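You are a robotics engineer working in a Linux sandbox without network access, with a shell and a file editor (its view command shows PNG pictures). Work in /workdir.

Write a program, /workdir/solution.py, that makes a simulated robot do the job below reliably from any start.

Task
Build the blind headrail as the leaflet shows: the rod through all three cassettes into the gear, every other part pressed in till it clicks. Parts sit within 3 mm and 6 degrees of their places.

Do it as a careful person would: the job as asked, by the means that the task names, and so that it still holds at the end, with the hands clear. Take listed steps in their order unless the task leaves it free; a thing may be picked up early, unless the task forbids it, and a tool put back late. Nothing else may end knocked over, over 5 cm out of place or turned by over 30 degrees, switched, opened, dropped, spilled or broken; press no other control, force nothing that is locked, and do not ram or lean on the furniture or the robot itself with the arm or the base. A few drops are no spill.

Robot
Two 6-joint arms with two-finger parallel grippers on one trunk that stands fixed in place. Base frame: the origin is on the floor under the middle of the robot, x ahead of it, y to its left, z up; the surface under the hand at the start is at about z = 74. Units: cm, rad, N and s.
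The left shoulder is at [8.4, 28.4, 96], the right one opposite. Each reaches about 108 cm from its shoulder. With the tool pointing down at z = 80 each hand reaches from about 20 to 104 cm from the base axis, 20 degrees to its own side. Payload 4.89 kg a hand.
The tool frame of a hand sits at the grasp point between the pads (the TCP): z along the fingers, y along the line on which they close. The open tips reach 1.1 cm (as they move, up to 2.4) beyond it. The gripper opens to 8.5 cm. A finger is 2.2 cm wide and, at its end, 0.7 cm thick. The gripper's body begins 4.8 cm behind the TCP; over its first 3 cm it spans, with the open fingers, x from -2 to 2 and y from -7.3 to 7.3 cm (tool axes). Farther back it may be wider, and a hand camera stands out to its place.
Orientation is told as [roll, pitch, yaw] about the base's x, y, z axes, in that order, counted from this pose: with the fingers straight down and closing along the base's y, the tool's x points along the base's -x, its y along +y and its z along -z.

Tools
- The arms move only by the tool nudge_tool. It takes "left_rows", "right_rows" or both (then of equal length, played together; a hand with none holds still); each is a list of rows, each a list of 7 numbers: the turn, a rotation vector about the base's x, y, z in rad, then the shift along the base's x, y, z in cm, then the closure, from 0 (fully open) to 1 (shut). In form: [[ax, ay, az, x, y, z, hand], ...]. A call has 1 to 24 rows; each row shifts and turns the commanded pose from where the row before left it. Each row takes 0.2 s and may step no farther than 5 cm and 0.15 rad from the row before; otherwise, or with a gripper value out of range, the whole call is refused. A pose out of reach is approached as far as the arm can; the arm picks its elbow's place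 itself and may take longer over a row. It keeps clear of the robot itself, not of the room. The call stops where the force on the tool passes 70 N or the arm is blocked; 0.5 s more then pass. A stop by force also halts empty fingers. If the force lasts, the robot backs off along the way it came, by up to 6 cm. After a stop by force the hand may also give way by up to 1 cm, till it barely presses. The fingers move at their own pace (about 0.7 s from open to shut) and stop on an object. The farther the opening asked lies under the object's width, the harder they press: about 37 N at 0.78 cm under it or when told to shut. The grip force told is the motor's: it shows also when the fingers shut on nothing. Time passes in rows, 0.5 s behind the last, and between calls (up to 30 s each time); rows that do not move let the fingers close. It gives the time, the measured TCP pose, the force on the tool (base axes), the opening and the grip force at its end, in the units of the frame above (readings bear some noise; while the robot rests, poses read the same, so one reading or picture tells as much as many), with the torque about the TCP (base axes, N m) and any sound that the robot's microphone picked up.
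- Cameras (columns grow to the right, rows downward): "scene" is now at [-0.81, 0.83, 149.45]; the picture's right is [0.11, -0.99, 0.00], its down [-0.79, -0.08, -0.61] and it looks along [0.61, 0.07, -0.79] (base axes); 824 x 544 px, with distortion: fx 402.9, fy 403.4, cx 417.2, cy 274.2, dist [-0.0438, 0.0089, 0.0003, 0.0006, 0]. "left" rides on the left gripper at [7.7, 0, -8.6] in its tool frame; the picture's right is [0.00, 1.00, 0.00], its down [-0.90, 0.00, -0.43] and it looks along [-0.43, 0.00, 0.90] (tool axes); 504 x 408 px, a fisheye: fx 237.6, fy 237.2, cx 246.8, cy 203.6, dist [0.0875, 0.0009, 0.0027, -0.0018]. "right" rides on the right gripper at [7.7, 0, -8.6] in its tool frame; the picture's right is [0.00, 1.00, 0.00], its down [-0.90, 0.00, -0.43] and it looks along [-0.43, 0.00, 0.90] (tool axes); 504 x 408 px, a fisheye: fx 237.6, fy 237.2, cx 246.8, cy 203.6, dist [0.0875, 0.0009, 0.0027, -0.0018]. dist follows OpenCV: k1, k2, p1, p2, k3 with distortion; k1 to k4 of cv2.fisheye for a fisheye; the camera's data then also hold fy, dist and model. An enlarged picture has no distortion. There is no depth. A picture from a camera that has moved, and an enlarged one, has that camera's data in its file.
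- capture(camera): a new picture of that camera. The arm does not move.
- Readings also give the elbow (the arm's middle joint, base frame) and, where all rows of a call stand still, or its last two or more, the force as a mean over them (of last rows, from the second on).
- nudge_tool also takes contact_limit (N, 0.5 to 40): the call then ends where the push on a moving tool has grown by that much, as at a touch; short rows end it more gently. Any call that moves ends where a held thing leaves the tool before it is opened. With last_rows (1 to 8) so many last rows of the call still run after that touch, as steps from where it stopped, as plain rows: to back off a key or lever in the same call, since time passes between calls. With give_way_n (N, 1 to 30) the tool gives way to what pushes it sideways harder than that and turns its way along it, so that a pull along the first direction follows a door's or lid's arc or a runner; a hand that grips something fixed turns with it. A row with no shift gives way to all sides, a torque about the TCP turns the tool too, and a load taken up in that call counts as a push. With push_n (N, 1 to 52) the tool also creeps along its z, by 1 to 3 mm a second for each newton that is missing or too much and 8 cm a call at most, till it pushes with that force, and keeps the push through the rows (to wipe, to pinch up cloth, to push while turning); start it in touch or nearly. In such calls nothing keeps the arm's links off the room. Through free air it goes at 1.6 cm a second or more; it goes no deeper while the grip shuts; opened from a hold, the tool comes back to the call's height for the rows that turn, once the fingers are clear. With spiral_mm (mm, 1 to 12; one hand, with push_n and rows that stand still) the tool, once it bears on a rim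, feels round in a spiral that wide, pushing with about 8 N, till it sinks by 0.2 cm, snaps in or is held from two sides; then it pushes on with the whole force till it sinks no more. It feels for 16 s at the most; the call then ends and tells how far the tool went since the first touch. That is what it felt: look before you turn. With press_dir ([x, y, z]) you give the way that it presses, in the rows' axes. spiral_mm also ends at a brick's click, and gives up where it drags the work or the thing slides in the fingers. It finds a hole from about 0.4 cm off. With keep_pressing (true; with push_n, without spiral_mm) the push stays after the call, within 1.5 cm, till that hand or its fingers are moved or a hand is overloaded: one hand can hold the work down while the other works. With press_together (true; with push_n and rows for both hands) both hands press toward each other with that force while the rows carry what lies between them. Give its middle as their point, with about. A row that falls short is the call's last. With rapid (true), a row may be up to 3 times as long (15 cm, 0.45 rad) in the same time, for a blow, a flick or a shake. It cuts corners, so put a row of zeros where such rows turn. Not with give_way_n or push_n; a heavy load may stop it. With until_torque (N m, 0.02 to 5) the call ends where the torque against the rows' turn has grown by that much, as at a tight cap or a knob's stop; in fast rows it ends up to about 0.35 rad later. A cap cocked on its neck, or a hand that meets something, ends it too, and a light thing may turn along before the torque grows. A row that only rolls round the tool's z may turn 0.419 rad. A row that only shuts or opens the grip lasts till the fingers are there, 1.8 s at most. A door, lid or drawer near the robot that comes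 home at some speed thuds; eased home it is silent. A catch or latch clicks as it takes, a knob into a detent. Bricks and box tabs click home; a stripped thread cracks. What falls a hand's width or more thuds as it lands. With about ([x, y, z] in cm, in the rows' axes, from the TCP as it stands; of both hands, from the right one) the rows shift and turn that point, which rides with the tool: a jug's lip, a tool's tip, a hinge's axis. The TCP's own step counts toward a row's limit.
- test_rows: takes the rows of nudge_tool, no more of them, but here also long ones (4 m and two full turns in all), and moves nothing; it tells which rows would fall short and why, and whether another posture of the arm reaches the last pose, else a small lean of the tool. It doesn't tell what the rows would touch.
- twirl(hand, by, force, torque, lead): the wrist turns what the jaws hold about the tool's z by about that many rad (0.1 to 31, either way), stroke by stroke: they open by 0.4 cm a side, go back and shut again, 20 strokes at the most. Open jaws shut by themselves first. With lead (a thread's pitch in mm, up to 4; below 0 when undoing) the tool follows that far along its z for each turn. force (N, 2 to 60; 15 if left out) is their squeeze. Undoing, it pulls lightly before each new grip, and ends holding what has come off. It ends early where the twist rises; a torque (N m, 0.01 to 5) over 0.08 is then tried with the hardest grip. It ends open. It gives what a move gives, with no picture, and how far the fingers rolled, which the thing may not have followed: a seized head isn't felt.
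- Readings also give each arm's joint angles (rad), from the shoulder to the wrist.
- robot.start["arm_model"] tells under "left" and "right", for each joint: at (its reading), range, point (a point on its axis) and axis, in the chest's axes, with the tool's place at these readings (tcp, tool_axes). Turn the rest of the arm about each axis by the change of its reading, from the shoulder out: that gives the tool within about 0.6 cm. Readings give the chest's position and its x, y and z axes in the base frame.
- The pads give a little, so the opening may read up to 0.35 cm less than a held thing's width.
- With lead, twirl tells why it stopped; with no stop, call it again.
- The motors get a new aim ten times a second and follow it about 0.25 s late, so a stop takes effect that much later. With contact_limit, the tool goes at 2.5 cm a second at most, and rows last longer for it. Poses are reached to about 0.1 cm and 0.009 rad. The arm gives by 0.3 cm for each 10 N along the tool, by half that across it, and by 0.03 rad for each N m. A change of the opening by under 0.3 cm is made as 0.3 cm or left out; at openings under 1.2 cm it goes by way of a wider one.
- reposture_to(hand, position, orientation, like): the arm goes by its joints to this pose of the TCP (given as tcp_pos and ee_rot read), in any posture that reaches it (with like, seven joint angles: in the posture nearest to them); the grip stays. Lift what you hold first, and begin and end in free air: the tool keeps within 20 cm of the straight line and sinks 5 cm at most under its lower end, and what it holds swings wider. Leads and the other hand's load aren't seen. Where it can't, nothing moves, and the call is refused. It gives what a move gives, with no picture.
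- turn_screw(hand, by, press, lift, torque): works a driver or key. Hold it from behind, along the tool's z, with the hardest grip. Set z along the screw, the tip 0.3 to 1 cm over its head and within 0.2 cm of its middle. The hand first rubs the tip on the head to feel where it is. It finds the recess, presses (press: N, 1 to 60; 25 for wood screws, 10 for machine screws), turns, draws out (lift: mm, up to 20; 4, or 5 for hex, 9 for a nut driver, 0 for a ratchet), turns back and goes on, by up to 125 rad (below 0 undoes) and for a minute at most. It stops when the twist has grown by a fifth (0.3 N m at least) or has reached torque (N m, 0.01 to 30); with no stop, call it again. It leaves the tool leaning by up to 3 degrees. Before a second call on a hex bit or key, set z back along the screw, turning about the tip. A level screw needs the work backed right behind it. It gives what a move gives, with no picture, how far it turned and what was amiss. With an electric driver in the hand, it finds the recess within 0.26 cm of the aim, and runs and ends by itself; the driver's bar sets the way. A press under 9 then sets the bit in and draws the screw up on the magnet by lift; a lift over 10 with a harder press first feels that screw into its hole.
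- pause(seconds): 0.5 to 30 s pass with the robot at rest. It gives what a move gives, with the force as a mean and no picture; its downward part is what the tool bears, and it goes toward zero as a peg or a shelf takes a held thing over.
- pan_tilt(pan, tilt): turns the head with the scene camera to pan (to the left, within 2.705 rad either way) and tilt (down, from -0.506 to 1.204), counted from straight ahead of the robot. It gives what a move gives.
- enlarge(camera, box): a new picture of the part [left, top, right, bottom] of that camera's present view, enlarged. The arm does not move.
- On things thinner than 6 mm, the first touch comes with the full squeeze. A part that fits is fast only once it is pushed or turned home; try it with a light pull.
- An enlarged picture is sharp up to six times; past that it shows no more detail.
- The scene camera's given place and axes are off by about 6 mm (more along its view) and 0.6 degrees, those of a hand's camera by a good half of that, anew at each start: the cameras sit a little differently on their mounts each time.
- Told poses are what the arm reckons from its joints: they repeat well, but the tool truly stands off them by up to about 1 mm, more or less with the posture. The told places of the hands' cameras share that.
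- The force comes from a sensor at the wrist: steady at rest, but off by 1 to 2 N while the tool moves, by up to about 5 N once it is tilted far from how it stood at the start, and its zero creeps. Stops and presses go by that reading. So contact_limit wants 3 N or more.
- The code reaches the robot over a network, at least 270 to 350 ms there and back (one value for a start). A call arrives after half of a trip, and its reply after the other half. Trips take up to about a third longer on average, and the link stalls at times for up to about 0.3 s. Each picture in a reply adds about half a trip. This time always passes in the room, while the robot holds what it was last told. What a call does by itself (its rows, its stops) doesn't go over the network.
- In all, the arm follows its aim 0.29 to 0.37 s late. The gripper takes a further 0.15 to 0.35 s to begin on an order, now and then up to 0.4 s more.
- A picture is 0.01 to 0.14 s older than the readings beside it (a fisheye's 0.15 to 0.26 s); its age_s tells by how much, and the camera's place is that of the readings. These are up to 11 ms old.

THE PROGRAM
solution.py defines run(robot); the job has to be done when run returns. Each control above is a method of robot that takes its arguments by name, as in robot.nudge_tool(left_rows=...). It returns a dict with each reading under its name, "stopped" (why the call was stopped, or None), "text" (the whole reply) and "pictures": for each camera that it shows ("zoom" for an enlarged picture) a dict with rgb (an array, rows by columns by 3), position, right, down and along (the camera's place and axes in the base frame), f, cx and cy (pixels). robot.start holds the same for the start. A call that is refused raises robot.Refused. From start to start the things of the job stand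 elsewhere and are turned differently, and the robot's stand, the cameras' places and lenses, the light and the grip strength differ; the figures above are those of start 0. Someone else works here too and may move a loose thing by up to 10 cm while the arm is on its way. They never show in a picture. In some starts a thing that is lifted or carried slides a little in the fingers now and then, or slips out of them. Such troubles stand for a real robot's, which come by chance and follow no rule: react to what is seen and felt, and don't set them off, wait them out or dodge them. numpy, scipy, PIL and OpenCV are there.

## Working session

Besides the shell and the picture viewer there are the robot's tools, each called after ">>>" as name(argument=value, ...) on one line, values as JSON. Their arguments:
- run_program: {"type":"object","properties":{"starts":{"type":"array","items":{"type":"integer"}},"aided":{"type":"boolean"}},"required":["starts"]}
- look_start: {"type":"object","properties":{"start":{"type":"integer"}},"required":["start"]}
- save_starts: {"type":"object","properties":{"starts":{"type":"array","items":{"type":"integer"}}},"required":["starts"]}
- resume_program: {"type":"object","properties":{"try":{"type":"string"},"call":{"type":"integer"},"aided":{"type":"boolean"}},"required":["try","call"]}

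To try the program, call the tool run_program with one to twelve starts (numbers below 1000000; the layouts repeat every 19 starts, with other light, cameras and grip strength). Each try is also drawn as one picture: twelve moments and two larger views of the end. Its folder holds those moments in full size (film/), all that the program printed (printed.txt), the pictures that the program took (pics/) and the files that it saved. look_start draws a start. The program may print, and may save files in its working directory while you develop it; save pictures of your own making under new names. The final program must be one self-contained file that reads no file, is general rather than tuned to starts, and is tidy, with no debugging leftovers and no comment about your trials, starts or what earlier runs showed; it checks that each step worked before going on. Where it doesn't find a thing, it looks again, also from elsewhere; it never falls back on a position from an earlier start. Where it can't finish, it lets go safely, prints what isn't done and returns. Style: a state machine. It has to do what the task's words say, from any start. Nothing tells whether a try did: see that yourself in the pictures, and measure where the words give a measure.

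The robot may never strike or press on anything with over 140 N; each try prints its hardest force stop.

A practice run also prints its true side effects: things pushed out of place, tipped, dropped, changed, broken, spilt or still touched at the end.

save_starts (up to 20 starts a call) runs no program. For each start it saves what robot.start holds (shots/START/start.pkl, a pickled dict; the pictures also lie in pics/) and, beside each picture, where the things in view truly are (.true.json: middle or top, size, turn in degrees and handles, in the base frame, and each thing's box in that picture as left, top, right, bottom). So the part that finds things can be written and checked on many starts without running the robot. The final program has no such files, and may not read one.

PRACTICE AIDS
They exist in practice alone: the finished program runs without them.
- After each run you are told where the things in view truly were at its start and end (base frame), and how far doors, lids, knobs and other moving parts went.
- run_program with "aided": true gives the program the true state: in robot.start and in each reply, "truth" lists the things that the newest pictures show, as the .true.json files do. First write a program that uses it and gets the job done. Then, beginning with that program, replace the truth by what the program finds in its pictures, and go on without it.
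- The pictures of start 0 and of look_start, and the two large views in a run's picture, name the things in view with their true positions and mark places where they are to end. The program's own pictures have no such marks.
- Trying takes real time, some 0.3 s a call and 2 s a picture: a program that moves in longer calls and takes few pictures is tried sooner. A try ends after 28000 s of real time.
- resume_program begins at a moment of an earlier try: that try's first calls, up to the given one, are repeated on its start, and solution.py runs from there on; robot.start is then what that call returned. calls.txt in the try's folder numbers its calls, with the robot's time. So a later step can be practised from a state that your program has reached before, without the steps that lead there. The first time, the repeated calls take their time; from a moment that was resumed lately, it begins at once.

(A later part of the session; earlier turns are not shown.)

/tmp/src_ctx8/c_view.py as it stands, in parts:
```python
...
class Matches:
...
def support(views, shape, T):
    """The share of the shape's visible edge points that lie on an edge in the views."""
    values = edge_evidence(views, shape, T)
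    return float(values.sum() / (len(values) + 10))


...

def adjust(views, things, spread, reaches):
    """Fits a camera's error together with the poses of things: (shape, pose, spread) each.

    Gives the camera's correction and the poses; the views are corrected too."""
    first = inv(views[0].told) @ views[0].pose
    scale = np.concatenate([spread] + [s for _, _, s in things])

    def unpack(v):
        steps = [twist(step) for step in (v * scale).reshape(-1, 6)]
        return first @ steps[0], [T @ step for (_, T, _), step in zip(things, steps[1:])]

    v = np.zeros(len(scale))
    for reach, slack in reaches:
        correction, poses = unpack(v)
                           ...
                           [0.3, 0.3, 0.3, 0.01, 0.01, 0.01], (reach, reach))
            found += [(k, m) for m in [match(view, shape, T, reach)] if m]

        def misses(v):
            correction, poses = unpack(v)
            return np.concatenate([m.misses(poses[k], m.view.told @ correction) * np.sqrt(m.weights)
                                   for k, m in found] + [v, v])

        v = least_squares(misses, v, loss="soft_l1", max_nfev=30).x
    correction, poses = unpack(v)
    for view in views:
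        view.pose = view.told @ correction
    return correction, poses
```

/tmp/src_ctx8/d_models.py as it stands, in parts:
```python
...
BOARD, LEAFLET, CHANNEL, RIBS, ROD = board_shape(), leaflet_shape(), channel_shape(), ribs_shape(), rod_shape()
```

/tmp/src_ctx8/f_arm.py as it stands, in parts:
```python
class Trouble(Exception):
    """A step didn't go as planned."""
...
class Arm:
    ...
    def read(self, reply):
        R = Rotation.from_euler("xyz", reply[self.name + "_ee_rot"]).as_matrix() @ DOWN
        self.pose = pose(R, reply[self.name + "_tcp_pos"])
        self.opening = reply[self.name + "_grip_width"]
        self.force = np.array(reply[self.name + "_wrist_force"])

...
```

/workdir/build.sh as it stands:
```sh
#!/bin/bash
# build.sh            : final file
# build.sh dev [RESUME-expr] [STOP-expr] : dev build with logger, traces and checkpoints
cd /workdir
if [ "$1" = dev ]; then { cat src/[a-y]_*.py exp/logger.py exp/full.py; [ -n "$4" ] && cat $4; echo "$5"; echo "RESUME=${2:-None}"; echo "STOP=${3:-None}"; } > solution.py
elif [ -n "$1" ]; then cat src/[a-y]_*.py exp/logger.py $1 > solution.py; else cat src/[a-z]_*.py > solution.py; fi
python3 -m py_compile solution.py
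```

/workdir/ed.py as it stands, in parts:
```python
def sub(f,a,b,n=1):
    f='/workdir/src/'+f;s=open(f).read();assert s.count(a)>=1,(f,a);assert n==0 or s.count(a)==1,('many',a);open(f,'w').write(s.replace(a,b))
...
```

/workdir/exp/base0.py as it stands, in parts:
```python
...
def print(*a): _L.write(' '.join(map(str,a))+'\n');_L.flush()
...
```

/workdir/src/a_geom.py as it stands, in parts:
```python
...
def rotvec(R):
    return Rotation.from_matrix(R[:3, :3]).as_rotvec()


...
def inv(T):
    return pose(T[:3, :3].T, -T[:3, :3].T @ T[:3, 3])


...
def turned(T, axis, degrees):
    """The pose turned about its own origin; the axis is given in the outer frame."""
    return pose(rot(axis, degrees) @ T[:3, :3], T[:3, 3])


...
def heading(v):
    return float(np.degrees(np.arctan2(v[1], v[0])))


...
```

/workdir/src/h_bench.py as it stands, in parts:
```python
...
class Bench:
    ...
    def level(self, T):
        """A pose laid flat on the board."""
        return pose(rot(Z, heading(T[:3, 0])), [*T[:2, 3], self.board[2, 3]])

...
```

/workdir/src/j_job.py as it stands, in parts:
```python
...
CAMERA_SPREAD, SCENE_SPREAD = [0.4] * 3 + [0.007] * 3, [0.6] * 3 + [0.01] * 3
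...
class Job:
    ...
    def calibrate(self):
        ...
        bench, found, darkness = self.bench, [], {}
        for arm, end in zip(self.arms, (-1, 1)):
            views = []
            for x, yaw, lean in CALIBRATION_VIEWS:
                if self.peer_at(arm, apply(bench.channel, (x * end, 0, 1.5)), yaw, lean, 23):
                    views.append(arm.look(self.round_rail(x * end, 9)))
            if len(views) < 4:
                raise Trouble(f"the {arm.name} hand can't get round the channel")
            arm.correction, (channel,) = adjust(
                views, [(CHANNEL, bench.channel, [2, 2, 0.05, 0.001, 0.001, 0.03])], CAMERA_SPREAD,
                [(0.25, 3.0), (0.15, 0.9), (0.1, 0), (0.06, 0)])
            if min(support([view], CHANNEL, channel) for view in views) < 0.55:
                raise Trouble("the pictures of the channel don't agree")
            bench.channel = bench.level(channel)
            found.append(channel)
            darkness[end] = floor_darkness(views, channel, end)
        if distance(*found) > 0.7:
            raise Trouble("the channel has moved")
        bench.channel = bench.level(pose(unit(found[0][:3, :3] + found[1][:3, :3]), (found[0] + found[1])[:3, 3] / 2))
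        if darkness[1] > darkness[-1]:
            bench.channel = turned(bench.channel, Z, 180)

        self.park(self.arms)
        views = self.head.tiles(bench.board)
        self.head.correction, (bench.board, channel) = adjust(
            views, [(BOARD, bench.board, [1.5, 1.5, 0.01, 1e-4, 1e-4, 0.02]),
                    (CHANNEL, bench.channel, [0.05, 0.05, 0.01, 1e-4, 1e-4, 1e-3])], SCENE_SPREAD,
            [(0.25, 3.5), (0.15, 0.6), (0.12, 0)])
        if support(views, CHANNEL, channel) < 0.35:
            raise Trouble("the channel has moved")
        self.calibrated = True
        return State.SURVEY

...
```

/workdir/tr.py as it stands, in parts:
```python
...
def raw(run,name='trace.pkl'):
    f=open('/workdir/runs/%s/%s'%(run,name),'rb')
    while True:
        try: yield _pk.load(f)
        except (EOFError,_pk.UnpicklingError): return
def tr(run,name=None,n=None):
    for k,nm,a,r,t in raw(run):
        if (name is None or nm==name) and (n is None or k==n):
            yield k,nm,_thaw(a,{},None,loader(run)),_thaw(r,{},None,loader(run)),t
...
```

```bash
cd /workdir && cat > /tmp/e1.py <<'EOF'
exec(open('/workdir/ed.py').read())
sub('c_view.py','''def adjust(views, things, spread, reaches):
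    """Fits a camera's error together with the poses of things: (shape, pose, spread) each.

    Gives the camera's correction and the poses; the views are corrected too."""
    first = inv(views[0].told) @ views[0].pose
    scale''','''def fit_camera(views, things, spread, reaches):
    """Fits a camera's correction together with the poses of things: (shape, pose, spread) each."""
    scale''')
sub('c_view.py','return first @ steps[0], [T','return steps[0], [T')
sub('c_view.py','''        v = least_squares(misses, v, loss="soft_l1", max_nfev=30).x
    correction, poses = unpack(v)
    for view in views:
        view.pose = view.told @ correction
    return correction, poses
''','''        v = least_squares(misses, v, loss="soft_l1", max_nfev=30).x
    return unpack(v)


def adjust(views, things, spread, reaches, turn):
    """The best of such fits, where the first thing may be turned by some degrees. Corrects the views too."""
    def take(fit):
        for view in views:
            view.pose = view.told @ fit[0]
        return sum(support(views, thing[0], T) for thing, T in zip(things, fit[1]))

    (shape, near, looseness), *others = things
    best = max((fit_camera(views, [(shape, turned(near, Z, yaw), looseness)] + others, spread, reaches)
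                for yaw in np.arange(-turn, turn + 1, 1.5)), key=take)
    take(best)
    return best
''')
sub('j_job.py','''            arm.correction, (channel,) = adjust(
                views, [(CHANNEL, bench.channel, [2, 2, 0.05, 0.001, 0.001, 0.03])], CAMERA_SPREAD,
                [(0.25, 3.0), (0.15, 0.9), (0.1, 0), (0.06, 0)])
            if min(support([view], CHANNEL, channel) for view in views) < 0.55:
                raise Trouble("the pictures of the channel don't agree")
            bench.channel = bench.level(channel)
''','''            correction, (channel,) = adjust(
                views, [(CHANNEL, bench.channel, [2, 2, 0.05, 0.001, 0.001, 0.03])], CAMERA_SPREAD,
                [(0.25, 3.0), (0.15, 0.9), (0.1, 0), (0.06, 0)], 7.5)
            if min(support([view], CHANNEL, channel) for view in views) < 0.72 - 0.04 * min(self.troubles, 5):
                raise Trouble("the pictures of the channel don't agree")
            arm.correction, bench.channel = correction, bench.level(channel)
''')
sub('j_job.py','''        self.head.correction, (bench.board, channel) = adjust(
''','''        correction, (board, channel) = adjust(
''')
sub('j_job.py','''            [(0.25, 3.5), (0.15, 0.6), (0.12, 0)])
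        if support(views, CHANNEL, channel) < 0.35:
            raise Trouble("the channel has moved")
        self.calibrated = True
''','''            [(0.25, 3.5), (0.15, 0.6), (0.12, 0)], 3)
        if support(views, CHANNEL, channel) < 0.6 or np.linalg.norm(correction[:3, 3]) > 3.5:
            raise Trouble("the channel has moved")
        self.head.correction, bench.board, self.calibrated = correction, board, True
''')
EOF
python3 /tmp/e1.py && ./build.sh && cat > /tmp/t46.py <<'EOF'
exec(open('/workdir/tr.py').read())
import sys,time,itertools
from multiprocessing import Pool
np.set_printoptions(precision=2,suppress=True,linewidth=160)
def job(a):
    run,h=a;cv2.setNumThreads(1)
    k,nm,a,r,t=list(itertools.islice(tr(run,'adjust'),h+1))[h];V=a[0]
    c=[x for x in next(raw(run))[4] if 'channel' in x['name']][0]
    for v in V: v.pose=v.told.copy()
    t0=time.process_time();C,P=adjust(V,a[1],a[2],a[3],3 if h==2 else 7.5);dt=time.process_time()-t0
    P=P[-1]
    return '%s %d %.1fs yaw %.2f d %s sup %.2f cor %s %s (was %s)'%(run,h,dt,heading(P[:3,0]),P[:2,3]-c['centre'][:2],min(support([v],CHANNEL,P) for v in V) if h<2 else support(V,CHANNEL,P),C[:3,3],np.degrees(rotvec(C)),r[0][:3,3])
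with Pool(2) as p:
    for s in p.imap(job,[('029_start%d'%s,h) for s in range(200,207) for h in (0,1,2) if s!=206 or h==0]): print(s)
EOF
python3 /tmp/t46.py; sed -n 330,860p src/j_job.py
```

```text
029_start200 0 32.5s yaw -90.04 d [ 0.04 -0.01] sup 0.90 cor [-0.18  0.15  0.35] [0.03 0.04 0.21] (was [-0.18  0.15  0.35])
029_start200 1 32.8s yaw -89.93 d [-0.06  0.08] sup 0.91 cor [ 0.12 -0.   -0.14] [ 0.13 -0.08  0.05] (was [ 0.11 -0.01 -0.14])
029_start200 2 15.7s yaw -89.98 d [-0.02  0.04] sup 0.99 cor [ 0.32 -0.1   0.41] [-0.05 -0.35  0.66] (was [ 0.33 -0.1   0.41])
029_start201 0 25.5s yaw -89.94 d [0.02 0.01] sup 0.90 cor [ 0.23  0.43 -0.02] [ 0.21 -0.22 -0.11] (was [ 0.23  0.43 -0.02])
029_start201 1 20.5s yaw -90.06 d [ 0.02 -0.08] sup 0.90 cor [-0.32  0.12 -0.11] [-0.11  0.12 -0.08] (was [-0.26  0.1  -0.09])
029_start201 2 10.4s yaw -90.00 d [ 0.02 -0.04] sup 0.99 cor [ 0.1   0.41 -0.34] [-0.2   0.24 -0.02] (was [ 0.1   0.41 -0.34])
029_start202 0 28.7s yaw -90.03 d [-0.02 -0.02] sup 0.91 cor [ 0.46  0.31 -0.45] [-0.1  -0.23 -0.05] (was [ 0.46  0.31 -0.45])
029_start202 1 28.8s yaw -90.02 d [-0.01 -0.02] sup 0.92 cor [-0.21  0.1   0.44] [-0.09  0.28 -0.31] (was [-0.21  0.1   0.44])
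029_start202 2 21.7s yaw -90.02 d [-0.02 -0.02] sup 0.97 cor [-0.14 -0.15 -0.14] [ 0.24 -0.07  0.28] (was [-0.11 -0.11 -0.13])
029_start203 0 25.1s yaw -90.07 d [-0.02  0.02] sup 0.91 cor [ 0.09  0.12 -0.1 ] [-0.32  0.04  0.31] (was [ 0.09  0.12 -0.1 ])
029_start203 1 16.4s yaw -90.12 d [ 0.01 -0.06] sup 0.90 cor [-0.06 -0.08 -0.06] [-0.12 -0.18  0.34] (was [-0.06 -0.08 -0.06])
029_start203 2 13.2s yaw -90.09 d [-0.01 -0.02] sup 0.99 cor [-0.21 -0.24 -0.38] [ 0.47 -0.08 -0.24] (was [-0.21 -0.24 -0.38])
029_start204 0 19.1s yaw -89.74 d [0.01 0.08] sup 0.93 cor [ 0.15 -0.08 -0.64] [0.02 0.01 0.02] (was [ 0.15 -0.08 -0.64])
029_start204 1 18.9s yaw -89.79 d [-0.08  0.14] sup 0.87 cor [ 0.15 -0.12  0.35] [-0.03 -0.21  0.6 ] (was [ 0.15 -0.12  0.35])
029_start204 2 16.5s yaw -89.77 d [-0.03  0.11] sup 0.99 cor [ 0.35  0.13 -0.89] [-0.08 -0.23 -0.34] (was [ 0.35  0.13 -0.89])
029_start205 0 27.4s yaw -89.95 d [-0.02  0.05] sup 0.91 cor [ 0.31 -0.12 -0.79] [ 0.1  -0.38  0.03] (was [ 0.31 -0.12 -0.79])
029_start205 1 24.0s yaw -90.03 d [-0.03 -0.09] sup 0.92 cor [-0.23  0.02 -0.09] [0.05 0.06 0.09] (was [-0.23  0.02 -0.09])
029_start205 2 13.3s yaw -89.98 d [-0.02 -0.02] sup 0.99 cor [-0.55  0.21 -1.74] [-0.29 -0.05 -0.11] (was [-0.36  0.36 -1.73])
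029_start206 0 8.5s yaw -90.12 d [-0.02 -0.08] sup 0.90 cor [0.06 0.13 0.23] [-0.09 -0.09  0.03] (was [0.88 0.2  0.35])
        if support([view], kind.shape, T) < 0.45 or distance(T, part.pose) > 1.0:
            part.sure = False
            return State.INSPECT
        part.pose, at = T, T @ grasp.tool
        if arm.room(at, bench.obstacles(part), grasp.opening) < gap - 0.12:
            return State.PICK
        self.arm, self.grasp, self.top, self.taken_at, self.skips = arm, grasp, top, at, 0
        part.sure = False
        self.take()
        bench.loose.remove(part)
        self.lift_off()
        return State.INSERT if top is None else State.SET_DOWN

    def take(self):
        """From its place behind the chosen grasp, the hand closes in on the part and grips it."""
        arm, kind, grasp = self.arm, self.part.kind, self.grasp
        at = self.part.pose @ grasp.tool
        if any(arm.steer(backed_off(at, way), step, 6) for way, step in ((3.5, 0.5), (0, 0.4))):
            if distance(arm.pose, at) > 0.3:
                raise Trouble(f"the hand met something on its way to the {kind.name}")
        self.hold = inv(grasp.tool)
        arm.grip(kind.grip_width if abs(grasp.tool[1, 1]) > 0.5 else grasp.width)
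        self.check_grip()
        arm.carry(kind.box, self.hold)

    def clear_above(self, T):
        """The pose raised no higher than the hand and its load need to be clear."""
        raised = [shifted(T, up * Z) for up in (3.0, 4.5, LIFT)]
        return next((T for T in raised if self.arm.room(T, self.obstacles(self.arm)) > 1.6), raised[-1])

    def lift_off(self):
        """Lifts the held part and, before it is turned, takes it away from the table's edge."""
        arm, board = self.arm, self.bench.board
        for T in self.bench.way_off_rod(self.part):
            arm.steer(T @ inv(self.hold), 0.4, 12)
        taken = arm.aim
        arm.go(self.clear_above(taken), 1.0)
        inward = SAFE_FROM_EDGE - apply(inv(board), self.part.place)[1]
        goal = self.clear_above(shifted(taken, inward * board[:3, 1]))
        if inward > 1 and arm.room(goal, self.obstacles(arm)) > 1.0:
            arm.travel(goal, self.obstacles(arm))

    def make_room(self):
        """Where the hand can't get at a part, its nearest neighbour is put aside."""
        others = [p for p in self.bench.loose if p is not self.part and distance(p.pose, self.part.pose) < 10]
        self.part.sure = False
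        if not others:
            raise Trouble(f"the hand can't get at the {self.part.kind.name}")
        self.part, self.aside = min(others, key=lambda p: distance(p.pose, self.part.pose)), True
        return State.INSPECT

    def set_down(self):
        """Puts the held part down on a free spot, with the wanted side on top if that can be done."""
        bench, arm, part = self.bench, self.arm, self.part
        grasp = Grasp(inv(self.hold), self.grasp.width, self.grasp.width + 1.4)
        tops = [self.top] * (self.top is not None) + [nearest_axis(-grasp.tool[:3, 2])]
        options = (T for top in tops
                   for T in itertools.islice(placings(bench, arm, self.fitters(), part, grasp, top), 12))
        for T in options:
            at = T @ grasp.tool
            if self.bring(arm, self.clear_above(at), [at]):
                break
        else:
            for spot in bench.free_spots(part.place, part, [arm])[:1]:
                self.taken_at = shifted(self.taken_at, (spot - self.taken_at[:3, 3]) * (1, 1, 0))
            raise Trouble(f"the {part.kind.name} can't be stood on a side")
        arm.go(shifted(at, 2 * Z))
        self.measure_hold()
        at = T @ inv(self.hold)
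        if arm.room(at, bench.obstacles(), grasp.opening) < 0.03:
            arm.go(shifted(arm.aim, 3 * Z))
            return State.SET_DOWN
        if not arm.steer(shifted(at, 0.4 * Z), 0.4, 5):
            arm.steer(shifted(at, -0.5 * Z), 0.08, 3)
        part.pose = shifted(T, (arm.pose[:3, 3] - at[:3, 3]) * (1, 1, 0))
        part.sure = abs(arm.pose[2, 3] - at[2, 3]) < 0.6
        arm.let_go(grasp.opening)
        bench.loose.append(part)
        arm.go(backed_off(arm.aim), 1.0)
        return State.CHOOSE

    def seat(self):
        """The present step's seat in the channel's frame, and the way along x to the free side."""
        kind, x = self.steps[0]
        return pose(None, (x, 0, kind.seat_height)), 1 if x <= 0 else -1

    def measure_seat(self, part_pose):
        """The channel's pose, from a look at the stretch by the seat, past a part at this pose."""
        seat, inward = self.seat()
        view = self.arm.look(self.round_rail(seat[0, 3] + 5.0 * inward, 7.5, 4.5))
        view.blinds.append((part_pose, [np.add(box, [[-0.05], [0.05]]) for box in self.part.kind.shape.solid]))
        return self.measure_channel(view)

    def insert(self):
        """Lowers the held part into its seat, by what one picture shows of both, and lets go."""
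        bench, arm, kind = self.bench, self.arm, self.part.kind
        seat, inward = self.seat()
        seat = max(kind.twins(seat), key=lambda T: inward * (T @ inv(self.hold))[0, 0])
        rim = WALL_TOP + kind.half[2] - kind.seat_height
        channel = bench.channel

        def at(height, along=kind.entry_shift, across=0.0):
            return channel @ shifted(seat, (along, across, height)) @ inv(self.hold)

        def descend(goal, step, limit):
            return arm.steer(goal, step, limit, apply(self.hold, -kind.half * Z))

        if not self.bring(arm, at(rim + 3.3), [at(0)]):
            raise Trouble(f"the hand finds no way to the {kind.name}'s seat")
        self.measure_hold()
        if self.grip_is_poor():
            self.top = Z
            return State.SET_DOWN
        channel = self.measure_seat(self.part.pose)
        arm.clicked = False
        for across in (0, 0, 0.05, -0.05, 0, 0.1, -0.1, 0, 0.16, -0.16):
            descend(at(rim + 0.9), 0.5, 6)
            if across == 0:
                self.measure_hold()
                channel = self.measure_seat(self.part.pose)
            if not any(descend(at(rim + h, across=across), 0.12, 4) for h in (0.55, 0.2, -0.7)):
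                break
        else:
            raise Trouble(f"the {kind.name} doesn't go into the channel")
        return State.LOWER

    def lower(self):
        """Takes the held part down to its seat and lets go. A tight one is pushed in while it is held."""
        arm, kind, channel = self.arm, self.part.kind, self.bench.channel

        def height():
            return (inv(channel) @ arm.pose @ self.hold)[2, 3] - kind.seat_height

        if kind.tight:
            arm.press(arm.pose[2, 3] - height() - 0.35, MAX_PRESS)
        else:
            for _ in range(4):
                if height() > 0.9:
                    arm.move(shifted(arm.aim, (0.7 - height()) * Z), 0.2, contact_limit=6)
            if kind.entry_shift:
                arm.move(shifted(arm.aim, -0.9 * kind.entry_shift * channel[:3, 0] - 0.1 * Z), 0.12, contact_limit=4)
            for _ in range(3):
                arm.move(shifted(arm.aim, -(height() + 0.3) * Z), 0.1, contact_limit=6)
                if height() < 0.4:
                    break
        self.part.pose, self.in_seat = arm.pose @ self.hold, True
        arm.let_go(arm.opening + 1.2)
        arm.go(shifted(arm.aim, 5.5 * Z), 1.0)
        return State.PRESS

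    def grip_is_poor(self):
        """Whether the part has slid so that the fingers would meet the channel or hold it askew."""
        kind = self.part.kind
        tips = apply(inv(self.hold), [(x, 0, tip_reach(kind.grip_width)) for x in (-1.1, 1.1)])
        too_deep = kind is not CLIP and tips[:, 2].min() + kind.seat_height < WALL_TOP - 0.15
        return too_deep or angle(self.hold[:3, 2], -Z) > 20

    def pressing_pose(self):
        kind, (seat, inward) = self.part.kind, self.seat()
        top = apply(seat, (0.8 * kind.grip_shift, 0, kind.half[2]))
        return self.bench.channel @ grasp_at(top, -Z, -inward * Y, kind.press_opening, 0).tool

    def measure_seating(self):
        """Looks at the part in the channel. Returns its pose against its seat."""
        bench, arm, kind = self.bench, self.arm, self.part.kind
        seat = self.seat()[0]
        channel = self.measure_seat(bench.channel @ seat)
        view = self.look_at_part(arm, channel @ seat)
        view.blinds.append((channel, bench.rail.boxes))
        self.part.pose = find_held(view, kind.shape, channel @ seat)
        shows = support([view], kind.shape, self.part.pose) > 0.35
        if not (arm.clicked or shows and (kind is not PLUG or looks_like(view, kind, self.part.pose))):
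            self.in_seat = False
            raise Trouble(f"the {kind.name} doesn't show in its seat")
        return inv(channel @ seat) @ self.part.pose

    def press(self):
        """Presses the part home with the fingertips, till it clicks, and looks whether it sits."""
        arm, kind = self.arm, self.part.kind
        above = shifted(self.pressing_pose(), 4.5 * Z)
        if distance(arm.pose, above) > 3 and not self.bring(arm, above):
            raise Trouble(f"the hand finds no way to the {kind.name}")
        off = self.measure_seating()
        for _ in range(2):
            askew = turn_between(off, pose()) > kind.max_lean or abs(off[0, 3]) > 0.3 + 0.035 * kind.max_lean
            if arm.clicked or askew or off[2, 3] > 1.9:
                break
            touch = self.pressing_pose()
            arm.set_opening(kind.press_opening)
            arm.steer(shifted(touch, (max(off[2, 3], 0) + 1.2) * Z), 0.5)
            arm.press(touch[2, 3] - 0.4, MAX_PRESS)
            arm.go(shifted(arm.aim, 1.5 * Z), 0.5)
            arm.asked_opening = kind.grip_width + 1.8
            arm.go(shifted(touch, 4.5 * Z))
            off = self.measure_seating()
        self.in_seat = False
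        if arm.clicked or kind.tight and is_seated(off):
            return self.finish_part()
        self.troubles += 1
        return State.REGRIP

    def finish_part(self):
        kind, seat = self.part.kind, self.seat()[0]
        self.bench.mount(kind.shape, kind.box, seat[:3, 3])
        self.mounted.append((kind, seat))
        return self.finish_step()

    def regrip(self):
        """Grips a part that hasn't clicked. A tight one is stood upright where it is, any other pulled."""
        arm, part, kind = self.arm, self.part, self.part.kind
        self.grasp = min(mounting_grasps(kind)[:2], key=lambda g: turn_between(part.pose @ g.tool, arm.pose))
        seat = max(kind.twins(self.bench.channel @ self.seat()[0]), key=lambda T: T[:3, 0] @ part.pose[:3, 0])
        arm.set_opening(self.grasp.opening)
        self.take()
        if kind.tight:
            foot = apply(part.pose, -kind.half * Z) - apply(seat, -kind.half * Z)
            arm.go(shifted(seat, foot * Z) @ inv(self.hold), 0.4)
            return State.LOWER
        if not self.lifts_channel():
            arm.go(shifted(arm.aim, (LIFT - TEST_PULL) * Z), 1.0)
            return State.INSERT
        arm.move(shifted(arm.aim, -TEST_PULL * Z), 0.2, contact_limit=6)
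        arm.let_go(arm.opening + 1.2)
        arm.go(shifted(arm.aim, 5.5 * Z), 1.0)
        return self.finish_part() if is_seated(self.measure_seating()) else State.PRESS

    def lifts_channel(self):
        """Pulls the held part up a little, and looks whether the channel comes with it."""
        bench, arm = self.bench, self.arm
        seat, inward = self.seat()
        arm.go(shifted(arm.aim, TEST_PULL * Z), 0.2)
        view = arm.look(self.round_rail(seat[0, 3] + 5.0 * inward, 7.5, 5.5))
        view.blinds.append((view.tool @ self.hold, [self.part.kind.box]))
        poses = [refine([view], bench.rail, shifted(bench.channel, up * Z), [0.3, 0.3, 0.3, 0.01, 0.03, 0.02])
                 for up in np.linspace(0, TEST_PULL, 4)]
        channel = max(poses, key=lambda T: merit([view], bench.rail, T))
        return (channel @ seat - bench.channel @ seat)[2, 3] > 0.5 * TEST_PULL

    # The rod.

    def rod_at(self, channel, tip, height=ROD_HEIGHT, across=0.0):
        """The tool's pose that puts the held rod along the channel, with its tip at this x."""
        return channel @ pose(None, (tip + ROD_HALF_LENGTH, across, height)) @ inv(self.hold)

    def rod_tip(self, rod):
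        """Where a rod's tip is along the channel; infinite if the rod isn't in line with the cassettes."""
        rod = inv(self.bench.channel) @ rod
        x, y, z = apply(rod, -ROD_HALF_LENGTH * X)
        return x if angle(rod[:3, 0], X) < 8 and abs(y) < 1.2 and z < WALL_TOP else np.inf

    def draw_back(self):
        """Draws the held rod out of the cassettes, if it has got in there."""
        tip = self.rod_tip(self.arm.pose @ self.hold)
        if tip < ROD_START - 0.5:
            for x in (tip, ROD_START):
                self.arm.move(self.rod_at(self.bench.channel, x), 0.4)
            self.taken_at = self.arm.aim

    def measure_rod(self, own, channel):
        """Looks how the rod sits in the hand now, with the hand's camera and the scene camera."""
        arm = self.arm
        self.check_grip()
        expected = own.tool @ self.hold
        scene = self.head.look(np.vstack([apply(expected, corners(np.array(ROD_BOX) + [[-2], [2]])),
                                          self.round_rail(12, 6)]))
        scene.blinds = [(a.pose, hand_blind(a.opening) + [((-6, -5, -30), (10, 5, -8))]) for a in self.arms]
        seen = refine([scene], self.bench.rail, channel, [0.3, 0.3, 0.01, 1e-4, 1e-4, 1e-3], (0.3, 0.2, 0.12))
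        scene.pose = shifted(scene.pose, channel[:3, 3] - seen[:3, 3])
        scene.blinds.append((channel, self.bench.rail.boxes))
        T = find_held_rod(own, scene, expected)
        if T is None:
            raise Trouble("the rod doesn't show in the hand")
        self.hold = inv(own.tool) @ T
        arm.carry(ROD_BOX, self.hold)

    def inspect_rod(self):
        """Looks at the rod from the side and from above."""
        bench, views = self.bench, []
        place, along = bench.rod[:3, 3], heading(bench.rod[:3, 0])
        arm = self.arm = self.nearest_arms(apply(bench.channel, 35 * X))[0]
        for turns, lean in (((90, -90), 12), ((0, 180), -15)):
            yaws = sorted(((along + turn + 180) % 360 - 180 for turn in turns), key=lambda yaw: abs(yaw - 20))
            if not any(self.peer_at(arm, place, yaw, lean, away) for away in (30, 36, 25) for yaw in yaws):
                raise Trouble("the hand can't get a look at the rod")
            views.append(arm.look(apply(bench.rod, corners(((-21, -4, -1.5), (21, 4, 4))))))
            views[-1].blinds += bench.blinds()
        rod = place_rod(views, bench.board)
        if rod is None:
            raise Trouble("no rod shows where it was seen")
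        bench.rod = max((rod, rod @ pose(rot(Z, 180))), key=lambda T: T[:3, 0] @ bench.channel[:3, 0])
        self.in_seat = self.rod_tip(bench.rod) < ROD_TIP_THREADED
        return State.HOLD_CHANNEL if self.in_seat else State.PICK_ROD

    def pick_rod(self):
        bench, arm, rod = self.bench, self.arm, self.bench.rod
        for overhang, gap in itertools.product(ROD_OVERHANG + np.array([0, -1, 1, -2, 2]), (1.0, 0.5)):
            tips = np.array([overhang - ROD_HALF_LENGTH, 0, -0.35])
            tips[2] = max(tips[2], ground(bench.board, apply(rod, tips)) + 0.17 - apply(rod, tips * X)[2])
            grasp = grasp_at(tips, -Z, Y, 2 * ROD_HALF_WIDTH, gap)
            at = rod @ grasp.tool
            if has_room(arm, at, grasp, bench.obstacles(ROD)) and self.bring(arm, backed_off(at), [at]):
                break
        else:
            raise Trouble("the hand can't get at the rod")
        arm.set_opening(grasp.opening)
        view = arm.look(apply(rod, corners(((tips[0] - 14, -2, 0), (tips[0] + 3, 2, 0)))))
        view.blinds += bench.blinds()
        rod = find_again(view, ROD, rod, 1.2, 2.4, [0.5, 0.5, 0.03, 0.001, 0.001, 0.02])
        rod = shifted(rod, rod[:3, 0] * ((bench.rod[:3, 3] - rod[:3, 3]) @ rod[:3, 0]))
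        if support([view], ROD, rod) < 0.4:
            raise Trouble("the rod isn't where it was")
        at = rod @ grasp.tool
        if any(arm.steer(backed_off(at, way), step, 6) for way, step in ((2.5, 0.5), (0, 0.3))):
            if distance(arm.pose, at) > 0.2:
                raise Trouble("the hand met something on its way to the rod")
        self.part, self.grasp, self.hold, self.taken_at = None, grasp, inv(arm.pose) @ rod, at
        self.hold[1, 3] -= apply(self.hold, tips * X)[1]
        arm.grip(grasp.width)
        self.check_grip()
        arm.carry(ROD_BOX, self.hold)
        bench.rod = None
        self.draw_back()
        arm.go(shifted(arm.aim, LIFT * Z), 1.0)
        if not self.bring(arm, self.rod_at(bench.channel, ROD_START, 7.5)):
            raise Trouble("the hand finds no way to the channel's end")
        return State.HOLD_CHANNEL

    def hold_channel(self):
        """The other hand grips the channel, which is loose, near the gear."""
        bench = self.bench
        arm = next(a for a in self.arms if a is not self.arm)
        for x in (-14.5, -12, -9.5, -16.5, -7.5):
            grasp = grasp_at(np.array([x, 0, 1.8]), -Z, -Y, 2 * CHANNEL_HALF_WIDTH, 0.7)
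            at = bench.channel @ grasp.tool
            if has_room(arm, at, grasp, bench.obstacles(CHANNEL)) and self.bring(arm, backed_off(at), [at]):
                break
        else:
            raise Trouble("the hand can't get at the channel")
        arm.set_opening(grasp.opening)
        self.measure_channel(arm.look(self.round_rail(x + 5, 8, 5.0)))
        at = bench.channel @ grasp.tool
        if any(arm.steer(backed_off(at, way), 0.4, 6) for way in (3.5, 0)):
            raise Trouble("the hand met something on its way to the channel")
        self.holder = arm
        arm.grip(grasp.width)
        if abs(arm.opening - grasp.width) > 0.4:
            raise Trouble("the hand doesn't hold the channel")
        return State.FEED_ROD if len(self.arm.load) else State.PUSH_ROD

    def aim_rod(self):
        """Lowers the rod's tip into the channel, before the first cassette. Returns the channel's pose."""
        arm = self.arm
        arm.go(self.rod_at(self.bench.channel, 1.0, 7.5))
        view = arm.look(self.round_rail(14, 7, 7.5))
        view.blinds.append((view.tool @ self.hold, [np.add(ROD_BOX, [[-0.1], [0.1]])]))
        channel = self.measure_channel(view)
        view.blinds.pop()
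        self.measure_rod(view, channel)
        arm.go(self.rod_at(channel, ROD_START, 7.5))
        if any(arm.steer(self.rod_at(channel, ROD_START, h), 0.5, 5) for h in (4.0, ROD_HEIGHT)):
            raise Trouble("the rod met something on its way down")
        self.measure_rod(arm.look(apply(arm.pose @ self.hold, corners(((-9, -1.5, 0), (4, 1.5, 0))))), channel)
        return channel

    def feed_rod(self):
        """Threads the rod into the cassettes, as far as the fingers can go."""
        arm, channel = self.arm, self.aim_rod()
        mouth, rest, offset = CASSETTE_SEATS[-1] + CASSETTE.half[0], arm.force, np.zeros(2)

        def at(tip):
            return self.rod_at(channel, tip, ROD_HEIGHT + offset[1], offset[0])

        def advance(tip, step, limit):
            in_mouth = apply(self.hold, (max(mouth - 1.0 - tip, 0) - ROD_HALF_LENGTH) * X)
            stopped = arm.steer(at(tip), step, limit, in_mouth)
            self.check_grip()
            return stopped

        def get_past(edge, limit):
            for nudged in offset + FEED_NUDGES:
                offset[:] = nudged
                if not any(advance(edge + ahead, 0.15, limit) for ahead in (1.0, 0.4, -1.5)):
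                    return
                arm.go(at(edge + 1.0), 0.3)
            raise Trouble("the rod doesn't find a cassette's hole")

        get_past(mouth, 5)
        for _ in range(10):
            left = apply(inv(channel), arm.pose[:3, 3])[0] - FEED_END
            if left < 0.25:
                break
            offset[:] = np.clip(offset + 0.05 * (arm.force - rest) @ channel[:3, 1:3], -0.7, 0.7)
            if advance(self.rod_tip(arm.pose @ self.hold) - min(left, 3.0), 0.2, 8):
                if self.rod_tip(arm.pose @ self.hold) < ROD_TIP_THREADED:
                    break
                get_past(self.rod_tip(arm.pose @ self.hold), 8)
        self.bench.rod, self.in_seat = arm.pose @ self.hold, True
        arm.let_go(2.0)
        arm.go(shifted(arm.aim, 4 * Z), 0.8)
        return State.PUSH_ROD

    def measure_rail_end(self):
        """Measures the channel anew by its open end, past the rod."""
        bench = self.bench
        view = self.arm.look(self.round_rail(13.5, 6))
        view.blinds.append((bench.rod, [np.add(ROD_BOX, [[-0.15], [0.15]])]))
        self.measure_channel(view)

    def rod_tail(self):
        """Looks along the rod for its free end. Returns where that is along the channel."""
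        bench, arm = self.bench, self.arm
        arm.set_opening(4.0)
        tail = apply(inv(bench.channel) @ bench.rod, ROD_HALF_LENGTH * X)
        for _ in range(8):
            if not self.bring(arm, bench.channel @ grasp_at(tail + (2.5, 0, 4.0), -Z, Y, 0, 0).tool):
                raise Trouble("the hand finds no way to the rod's end")
            view = arm.look(apply(bench.channel, tail + corners(((-6, -2.5, 0), (4, 2.5, 1)))))
            view.blinds.append((bench.channel, bench.rail.boxes))
            rod = slide_rod(view, bench.rod, 3.0)
            bench.rod = refine([view], ROD, rod, [0.2, 0.2, 0.1, 0.002, 0.004, 0.004], (0.3, 0.15, 0.08), rod)
            if tail[0] < ROD_LAST_STRETCH:
                self.measure_rail_end()
            expected, tail = tail, apply(inv(bench.channel) @ bench.rod, ROD_HALF_LENGTH * X)
            if not ROD_TAIL_HOME - 0.85 < tail[0] < ROD_TIP_THREADED + 1 + 2 * ROD_HALF_LENGTH:
                break
            if abs(tail - expected)[0] < 2.5:
                return tail[0]
        self.in_seat = False
        raise Trouble("the rod's end isn't where it should be")

    def push_rod(self):
        """Pushes the rod's free end with the side of the shut fingers, till it is inside the channel."""
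        bench, arm = self.bench, self.arm

        def behind(tail, height=0.0):
            tips = np.array([tail + PAD_HALF_WIDTH, 0, ROD_HEIGHT - 1.0 + height])
            return bench.channel @ grasp_at(tips, -Z, Y, 0, 0).tool

        tail = self.rod_tail()
        for limit in (8, 14, 20):
            arm.set_opening(0)
            if any(arm.steer(behind(tail + 0.8, height), 0.5, 5) for height in (2.9, 0)):
                raise Trouble("the fingers don't get behind the rod")
            for goal in [x for x in (26.0, ROD_LAST_STRETCH, 17.6) if x < tail] + [ROD_TAIL_HOME - 0.03]:
                stopped = arm.steer(behind(goal), 0.3 if goal > 17 else 0.12, limit)
                tail = apply(inv(bench.channel), arm.pose[:3, 3])[0] - PAD_HALF_WIDTH
                bench.rod = bench.channel @ pose(None, (tail - ROD_HALF_LENGTH, 0, ROD_HEIGHT))
                if stopped:
                    break
                if goal == ROD_LAST_STRETCH:
                    self.measure_rail_end()
            arm.go(behind(tail + 0.5), 0.3)
            arm.go(behind(tail + 0.5, 4.4), 0.8)
            tail = self.rod_tail()
            if tail < ROD_TAIL_HOME + 0.2:
                bench.rod, self.in_seat = None, False
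                bench.mount(ROD, ROD_BOX, (tail - ROD_HALF_LENGTH, 0, ROD_HEIGHT))
                self.release_channel()
                return self.finish_step()
        raise Trouble("the rod doesn't go home")

    def release_channel(self):
        if self.holder:
            arm, self.holder = self.holder, None
            arm.let_go(arm.opening + 1.4)
            arm.go(shifted(arm.aim, APPROACH * Z), 1.0)

    # The end, and what to do about trouble.

    def check(self):
        self.park(self.arms)
        view = self.head.look(self.round_rail(0, 20, 5.0))
        channel = refine([view], self.bench.rail, self.bench.channel, ON_BOARD, (0.3, 0.2, 0.12))
        view.blinds = [(channel, CHANNEL.boxes)]
        unseen = [kind.name for kind, seat in self.mounted
                  if support([view], kind.shape, channel @ seat) < 0.25 and not looks_like(view, kind, channel @ seat)]
        print(f"Pressed in, but not seen in its seat: {', '.join(unseen)}." if unseen else "The headrail is built.")
        return State.DONE

    def recover(self):
        """Gets the hands clear. What one of them still holds goes back to where it was taken."""
        self.skips = (self.troubles - 1) % 8
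        for arm in self.arms:
            if arm is self.holder or distance(arm.pose, arm.home) < 1:
                continue
            arm.follow([arm.aim] * 3)
            if len(arm.load) and arm.grips and not self.in_seat:
                if self.part is None:
                    self.draw_back()
                arm.move(shifted(arm.aim, max(self.bench.board[2, 3] + 13 - arm.aim[2, 3], 0) * Z), 0.8)
            else:
                arm.let_go(arm.opening + 1.2)
                arm.move(backed_off(arm.aim, 4), 0.8)
                arm.move(shifted(arm.aim, 4 * Z))
        self.release_channel()
        if any(len(arm.load) for arm in self.arms):
            return State.PUT_BACK
        return State.SURVEY if self.calibrated else State.FIND_BENCH

    def put_back(self):
        arm = self.arm
        if not any(self.bring(arm, shifted(self.taken_at, up * Z)) for up in (LIFT, 2 * LIFT)):
            print(f"The {arm.name} hand finds no way back, and puts down what it holds where it is.")
        self.lay_down(arm)
        return State.SURVEY

    def lay_down(self, arm):
        """Lowers what a hand holds till something bears it, and lets go."""
        lowest = placed(arm.aim, np.vstack([arm.load, hand_spheres(round(arm.opening, 1))]))[:, 2].min()
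        arm.move(shifted(arm.aim, (self.bench.board[2, 3] - 2.5 - lowest) * Z), 0.25, contact_limit=3)
        arm.let_go(arm.opening + 1.2)
        arm.move(backed_off(arm.aim), 1.0)

    def give_up(self):
        print("Not done: " + ", ".join(name_of(kind) for kind, _ in self.steps) + ".")
        for arm in self.arms:
            if len(arm.load):
                self.lay_down(arm)
        self.release_channel()
        self.park(self.arms)
        return State.DONE


def is_seated(off):
    return distance(off, pose()) < 0.27 and turn_between(off, pose()) < 5


def name_of(kind):
    return "rod" if kind is ROD else kind.name
```

```bash
cd /workdir && rm -rf runs/029_start20[0-5]/pics && df -h /workdir | tail -1 && ./build.sh dev None "lambda job,st: job.troubles>7" && echo ok
```

```text
/dev/vda        252G  3.1G   79G   4% /
ok
```

>>> run_program(starts=[206,207,208,209,210,211,212], aided=true)

```text
start 206: the program ran to its end; ended at 1239 s after 675 calls; force stops 0; side effects: none; picture: runs/030_start206/film.png
truly, at the start (base frame, cm): drive rod middle [45.8, 0.0, 76.3], turned -90.0 degrees; winder gear middle [56.2, 41.6, 76.1], turned 70.0 degrees; cord cassette middle [68.3, -5.6, 76.3], turned 125.0 degrees; cord cassette middle [73.1, -37.0, 75.9], turned 98.0 degrees; cord cassette middle [55.0, -44.6, 76.3], turned 106.0 degrees; end plug middle [59.9, -23.7, 75.8], turned -42.0 degrees; mounting clip middle [49.2, 36.0, 75.7], turned 36.0 degrees; mounting clip middle [50.1, 13.1, 75.7], turned -47.0 degrees; headrail channel middle [56.3, 3.0, 76.6], turned -90.0 degrees; headrail work board middle [55.3, -3.0, 75.0], turned -90.0 degrees
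truly, at the end (base frame, cm): drive rod middle [56.2, 4.3, 76.8], turned -90.0 degrees; winder gear middle [56.3, 21.0, 77.5], turned -91.0 degrees; cord cassette middle [56.3, 14.4, 77.3], turned 90.0 degrees; cord cassette middle [56.2, 3.2, 77.3], turned 90.0 degrees; cord cassette middle [56.2, -8.0, 77.3], turned 90.0 degrees; end plug middle [56.2, -13.7, 77.5], turned 90.0 degrees; mounting clip middle [56.2, -2.4, 77.5], turned 90.0 degrees; mounting clip middle [56.3, 8.8, 77.5], turned 90.0 degrees
INSERT: the right hand was stopped on its way: stopped in row 14 (right hand): the held thing left the tool; the commanded pose is now the measured one
The headrail is built.

start 207: the program ran to its end; ended at 1329 s after 675 calls; force stops 0; side effects: none; picture: runs/030_start207/film.png
truly, at the start (base frame, cm): drive rod middle [55.8, -5.0, 76.3], turned -90.0 degrees; winder gear middle [72.1, 5.7, 76.5], turned 130.0 degrees; cord cassette middle [71.3, -24.2, 76.3], turned -99.0 degrees; cord cassette middle [58.6, -49.4, 76.3], turned 55.0 degrees; cord cassette middle [53.6, -29.6, 76.3], turned -77.0 degrees; end plug middle [72.1, -18.6, 75.8], turned -71.0 degrees; mounting clip middle [82.7, 26.0, 75.2], turned -102.0 degrees; mounting clip middle [60.0, 2.3, 75.7], turned -49.0 degrees; headrail channel middle [66.3, -2.0, 76.6], turned -90.0 degrees; headrail work board middle [65.3, -8.0, 75.0], turned -90.0 degrees
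truly, at the end (base frame, cm): drive rod middle [66.5, -0.6, 76.8], turned -90.0 degrees; winder gear middle [66.7, 16.0, 77.5], turned -91.0 degrees; cord cassette middle [66.6, 9.4, 77.3], turned 89.0 degrees; cord cassette middle [66.5, -13.0, 77.3], turned 90.0 degrees; cord cassette middle [66.6, -1.8, 77.3], turned -91.0 degrees; end plug middle [66.4, -18.6, 77.4], turned 90.0 degrees; mounting clip middle [66.5, -7.4, 77.5], turned -90.0 degrees; mounting clip middle [66.6, 3.8, 77.5], turned 90.0 degrees
The headrail is built.

start 208: the program ran to its end; ended at 1289 s after 675 calls; force stops 0; side effects: none; picture: runs/030_start208/film.png
truly, at the start (base frame, cm): drive rod middle [50.8, 0.0, 76.3], turned -90.0 degrees; winder gear middle [58.4, 37.2, 76.5], turned 58.0 degrees; cord cassette middle [74.5, -15.4, 76.3], turned -31.0 degrees; cord cassette middle [41.8, -23.4, 75.4], turned -83.0 degrees; cord cassette middle [58.4, -28.6, 76.3], turned 69.0 degrees; end plug middle [66.4, -43.7, 75.8], turned -42.0 degrees; mounting clip middle [59.4, 29.5, 75.7], turned 160.0 degrees; mounting clip middle [81.2, 9.7, 74.8], turned 132.0 degrees; headrail channel middle [61.3, 3.0, 76.6], turned -90.0 degrees; headrail work board middle [60.3, -3.0, 75.0], turned -90.0 degrees
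truly, at the end (base frame, cm): drive rod middle [61.4, 4.3, 76.8], turned -90.0 degrees; winder gear middle [61.5, 21.0, 77.5], turned -90.0 degrees; cord cassette middle [61.4, 14.5, 77.3], turned 90.0 degrees; cord cassette middle [61.4, -7.9, 77.3], turned 90.0 degrees; cord cassette middle [61.4, 3.3, 77.3], turned 90.0 degrees; end plug middle [61.4, -13.7, 77.4], turned 90.0 degrees; mounting clip middle [61.4, -2.3, 77.5], turned 90.0 degrees; mounting clip middle [61.4, 8.9, 77.5], turned -90.0 degrees
INSPECT: no cassette shows where one was seen
The headrail is built.

start 209: the program ran to its end; ended at 1143 s after 617 calls; force stops 0; side effects: none; picture: runs/030_start209/film.png
truly, at the start (base frame, cm): drive rod middle [45.8, 5.0, 76.3], turned -90.0 degrees; winder gear middle [40.3, 6.1, 76.5], turned 43.0 degrees; cord cassette middle [63.6, 4.3, 76.3], turned 26.0 degrees; cord cassette middle [52.6, -17.0, 76.3], turned -93.0 degrees; cord cassette middle [74.8, -15.3, 75.4], turned 16.0 degrees; end plug middle [61.2, -42.1, 75.5], turned -90.0 degrees; mounting clip middle [51.4, 45.6, 75.2], turned -18.0 degrees; mounting clip middle [75.7, 29.3, 74.8], turned -79.0 degrees; headrail work board middle [55.3, 2.0, 75.0], turned -90.0 degrees; headrail channel middle [56.3, 8.0, 76.6], turned -90.0 degrees
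truly, at the end (base frame, cm): drive rod middle [56.6, 9.2, 76.8], turned -90.0 degrees; winder gear middle [56.5, 25.9, 77.5], turned -90.0 degrees; cord cassette middle [56.5, 19.3, 77.3], turned 90.0 degrees; cord cassette middle [56.6, 8.1, 77.3], turned 90.0 degrees; cord cassette middle [56.6, -3.1, 77.3], turned 90.0 degrees; end plug middle [56.6, -8.9, 77.5], turned 90.0 degrees; mounting clip middle [56.6, 2.5, 77.5], turned -90.0 degrees; mounting clip middle [56.5, 13.7, 77.5], turned 90.0 degrees
The headrail is built.

start 210: the program ran to its end; ended at 1361 s after 734 calls; force stops 0; side effects: none; picture: runs/030_start210/film.png
truly, at the start (base frame, cm): drive rod middle [45.8, 5.0, 76.3], turned -90.0 degrees; winder gear middle [50.3, 41.7, 76.5], turned 94.0 degrees; cord cassette middle [43.3, -33.8, 76.3], turned -97.0 degrees; cord cassette middle [56.8, -27.4, 76.3], turned 68.0 degrees; cord cassette middle [67.8, -4.0, 76.3], turned 11.0 degrees; end plug middle [83.7, -27.4, 74.9], turned 13.0 degrees; mounting clip middle [69.9, 5.6, 75.2], turned -87.0 degrees; mounting clip middle [42.6, 23.3, 75.7], turned 14.0 degrees; headrail channel middle [56.3, 8.0, 76.6], turned -90.0 degrees; headrail work board middle [55.3, 2.0, 75.0], turned -90.0 degrees
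truly, at the end (base frame, cm): drive rod middle [56.1, 9.2, 76.8], turned -90.0 degrees; winder gear middle [56.3, 25.9, 77.5], turned -90.0 degrees; cord cassette middle [56.2, -3.1, 77.3], turned 90.0 degrees; cord cassette middle [56.2, 8.1, 77.3], turned 90.0 degrees; cord cassette middle [56.2, 19.3, 77.3], turned -90.0 degrees; end plug middle [56.1, -8.9, 77.4], turned 90.0 degrees; mounting clip middle [56.2, 13.7, 77.5], turned 90.0 degrees; mounting clip middle [56.2, 2.5, 77.5], turned 90.0 degrees
INSERT: the right hand was stopped on its way: stopped in row 12 (right hand): the held thing left the tool; the commanded pose is now the measured one
INSPECT: no cassette shows where one was seen
PICK: the right hand was stopped on its way: stopped in row 2 (right hand): the held thing left the tool; the commanded pose is now the measured one
PICK_ROD: the right hand was stopped on its way: stopped in row 8 (right hand): the held thing left the tool; the commanded pose is now the measured one
The headrail is built.

start 211: the program ran to its end; ended at 1175 s after 653 calls; force stops 0; side effects: none; picture: runs/030_start211/film.png
truly, at the start (base frame, cm): drive rod middle [50.8, 10.0, 76.3], turned -90.0 degrees; winder gear middle [51.8, 32.4, 76.5], turned 76.0 degrees; cord cassette middle [48.6, -15.6, 76.3], turned 87.0 degrees; cord cassette middle [77.3, 2.6, 76.1], turned -44.0 degrees; cord cassette middle [57.4, -24.1, 76.3], turned 91.0 degrees; end plug middle [45.0, -23.4, 75.8], turned -163.0 degrees; mounting clip middle [71.9, 15.2, 75.7], turned 174.0 degrees; mounting clip middle [52.9, 41.5, 75.7], turned -25.0 degrees; headrail channel middle [61.3, 13.0, 76.6], turned -90.0 degrees; headrail work board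 middle [60.3, 7.0, 75.0], turned -90.0 degrees
truly, at the end (base frame, cm): drive rod middle [61.3, 14.1, 76.8], turned -90.0 degrees; winder gear middle [61.4, 30.8, 77.5], turned -90.0 degrees; cord cassette middle [61.3, 13.0, 77.3], turned -90.0 degrees; cord cassette middle [61.4, 24.2, 77.3], turned 90.0 degrees; cord cassette middle [61.3, 1.8, 77.3], turned -90.0 degrees; end plug middle [61.3, -3.9, 77.4], turned 90.0 degrees; mounting clip middle [61.3, 18.6, 77.5], turned -90.0 degrees; mounting clip middle [61.3, 7.4, 77.5], turned -90.0 degrees
PICK: the left hand was stopped: stopped in row 5 (left hand): the held thing left the tool; the commanded pose is now the measured one
The headrail is built.

start 212: the program ran to its end; ended at 1307 s after 704 calls; force stops 0; side effects: none; picture: runs/030_start212/film.png
truly, at the start (base frame, cm): drive rod middle [50.8, 15.0, 76.3], turned -90.0 degrees; winder gear middle [70.1, 27.4, 76.5], turned -104.0 degrees; cord cassette middle [45.4, 8.3, 76.3], turned 68.0 degrees; cord cassette middle [66.2, 5.8, 76.3], turned -98.0 degrees; cord cassette middle [58.1, -16.4, 76.3], turned -79.0 degrees; end plug middle [74.2, -0.6, 75.8], turned 112.0 degrees; mounting clip middle [70.1, 12.4, 75.7], turned 47.0 degrees; mounting clip middle [53.6, 49.6, 75.7], turned -133.0 degrees; headrail channel middle [61.3, 18.0, 76.6], turned -90.0 degrees; headrail work board middle [60.3, 12.0, 75.0], turned -90.0 degrees
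truly, at the end (base frame, cm): drive rod middle [61.2, 19.3, 76.8], turned -91.0 degrees; winder gear middle [61.4, 36.1, 77.5], turned -91.0 degrees; cord cassette middle [61.2, 18.4, 77.3], turned 90.0 degrees; cord cassette middle [61.3, 29.6, 77.3], turned -90.0 degrees; cord cassette middle [61.1, 7.2, 77.3], turned 89.0 degrees; end plug middle [61.0, 1.5, 77.3], turned 89.0 degrees; mounting clip middle [61.3, 24.0, 77.5], turned -90.0 degrees; mounting clip middle [61.2, 12.8, 77.5], turned -91.0 degrees; headrail channel middle [61.2, 18.4, 76.6], turned -91.0 degrees
INSERT: the left hand was stopped on its way: stopped in row 23 (left hand): the held thing left the tool; the commanded pose is now the measured one
The headrail is built.
```

```bash
cd /workdir && for s in 206 207 208 209 210 211 212; do echo "-- $s"; grep -E '^(== (PRESS|LOWER|REGRIP)|  > seating)' runs/030_start$s/out.txt | awk '/^==/{k=$9} /seating/{print k, $0}' | grep -E 'plug' | cut -c1-150; grep -c 'heard' runs/030_start$s/out.txt; grep -o "heard.*" runs/030_start$s/out.txt | cut -c1-60 | sort | uniq -c; done
```

```text
-- 206
plug   > seating [ 0.01 -0.01  0.04] [ 0.2  0.2 -0. ] clicked True TRUE [ 0.   -0.1   0.15] tilt 0
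7
      7 heard: snap']
-- 207
plug   > seating [-0.04 -0.02 -0.01] [ 0.  -0.1  0. ] clicked True TRUE [ 0.   -0.1   0.05] tilt 0
7
      7 heard: snap']
-- 208
plug   > seating [-0.01 -0.01 -0.  ] [ 0.1 -0.1 -0. ] clicked True TRUE [ 0.   -0.    0.05] tilt 0
7
      7 heard: snap']
-- 209
plug   > seating [ 0.09 -0.02  0.1 ] [ 0.   0.  -0.1] clicked True TRUE [0.1  0.1  0.15] tilt 0
7
      7 heard: snap']
-- 210
plug   > seating [ 0.1  -0.01  0.05] [ 0.  -0.2 -0. ] clicked True TRUE [ 0.2  -0.1   0.05] tilt 0
7
      7 heard: snap']
-- 211
plug   > seating [-0.01 -0.    0.  ] [0.1 0.  0. ] clicked True TRUE [ 0.1  -0.1   0.05] tilt 0
7
      7 heard: snap']
-- 212
plug   > seating [-0.06 -0.01 -0.03] [-0.2 -0.3  0.2] clicked False TRUE [ 0.   -0.1  -0.05] tilt 180
plug   > seating [-0.07 -0.04 -0.02] [ 0.2 -0.3  0. ] clicked False TRUE [ 0.   -0.1  -0.05] tilt 180
plug   > seating [-0.07 -0.03 -0.01] [ 0.3 -0.3 -0. ] clicked False TRUE [ 0.    0.09 -0.05] tilt 180
6
      6 heard: snap']
```

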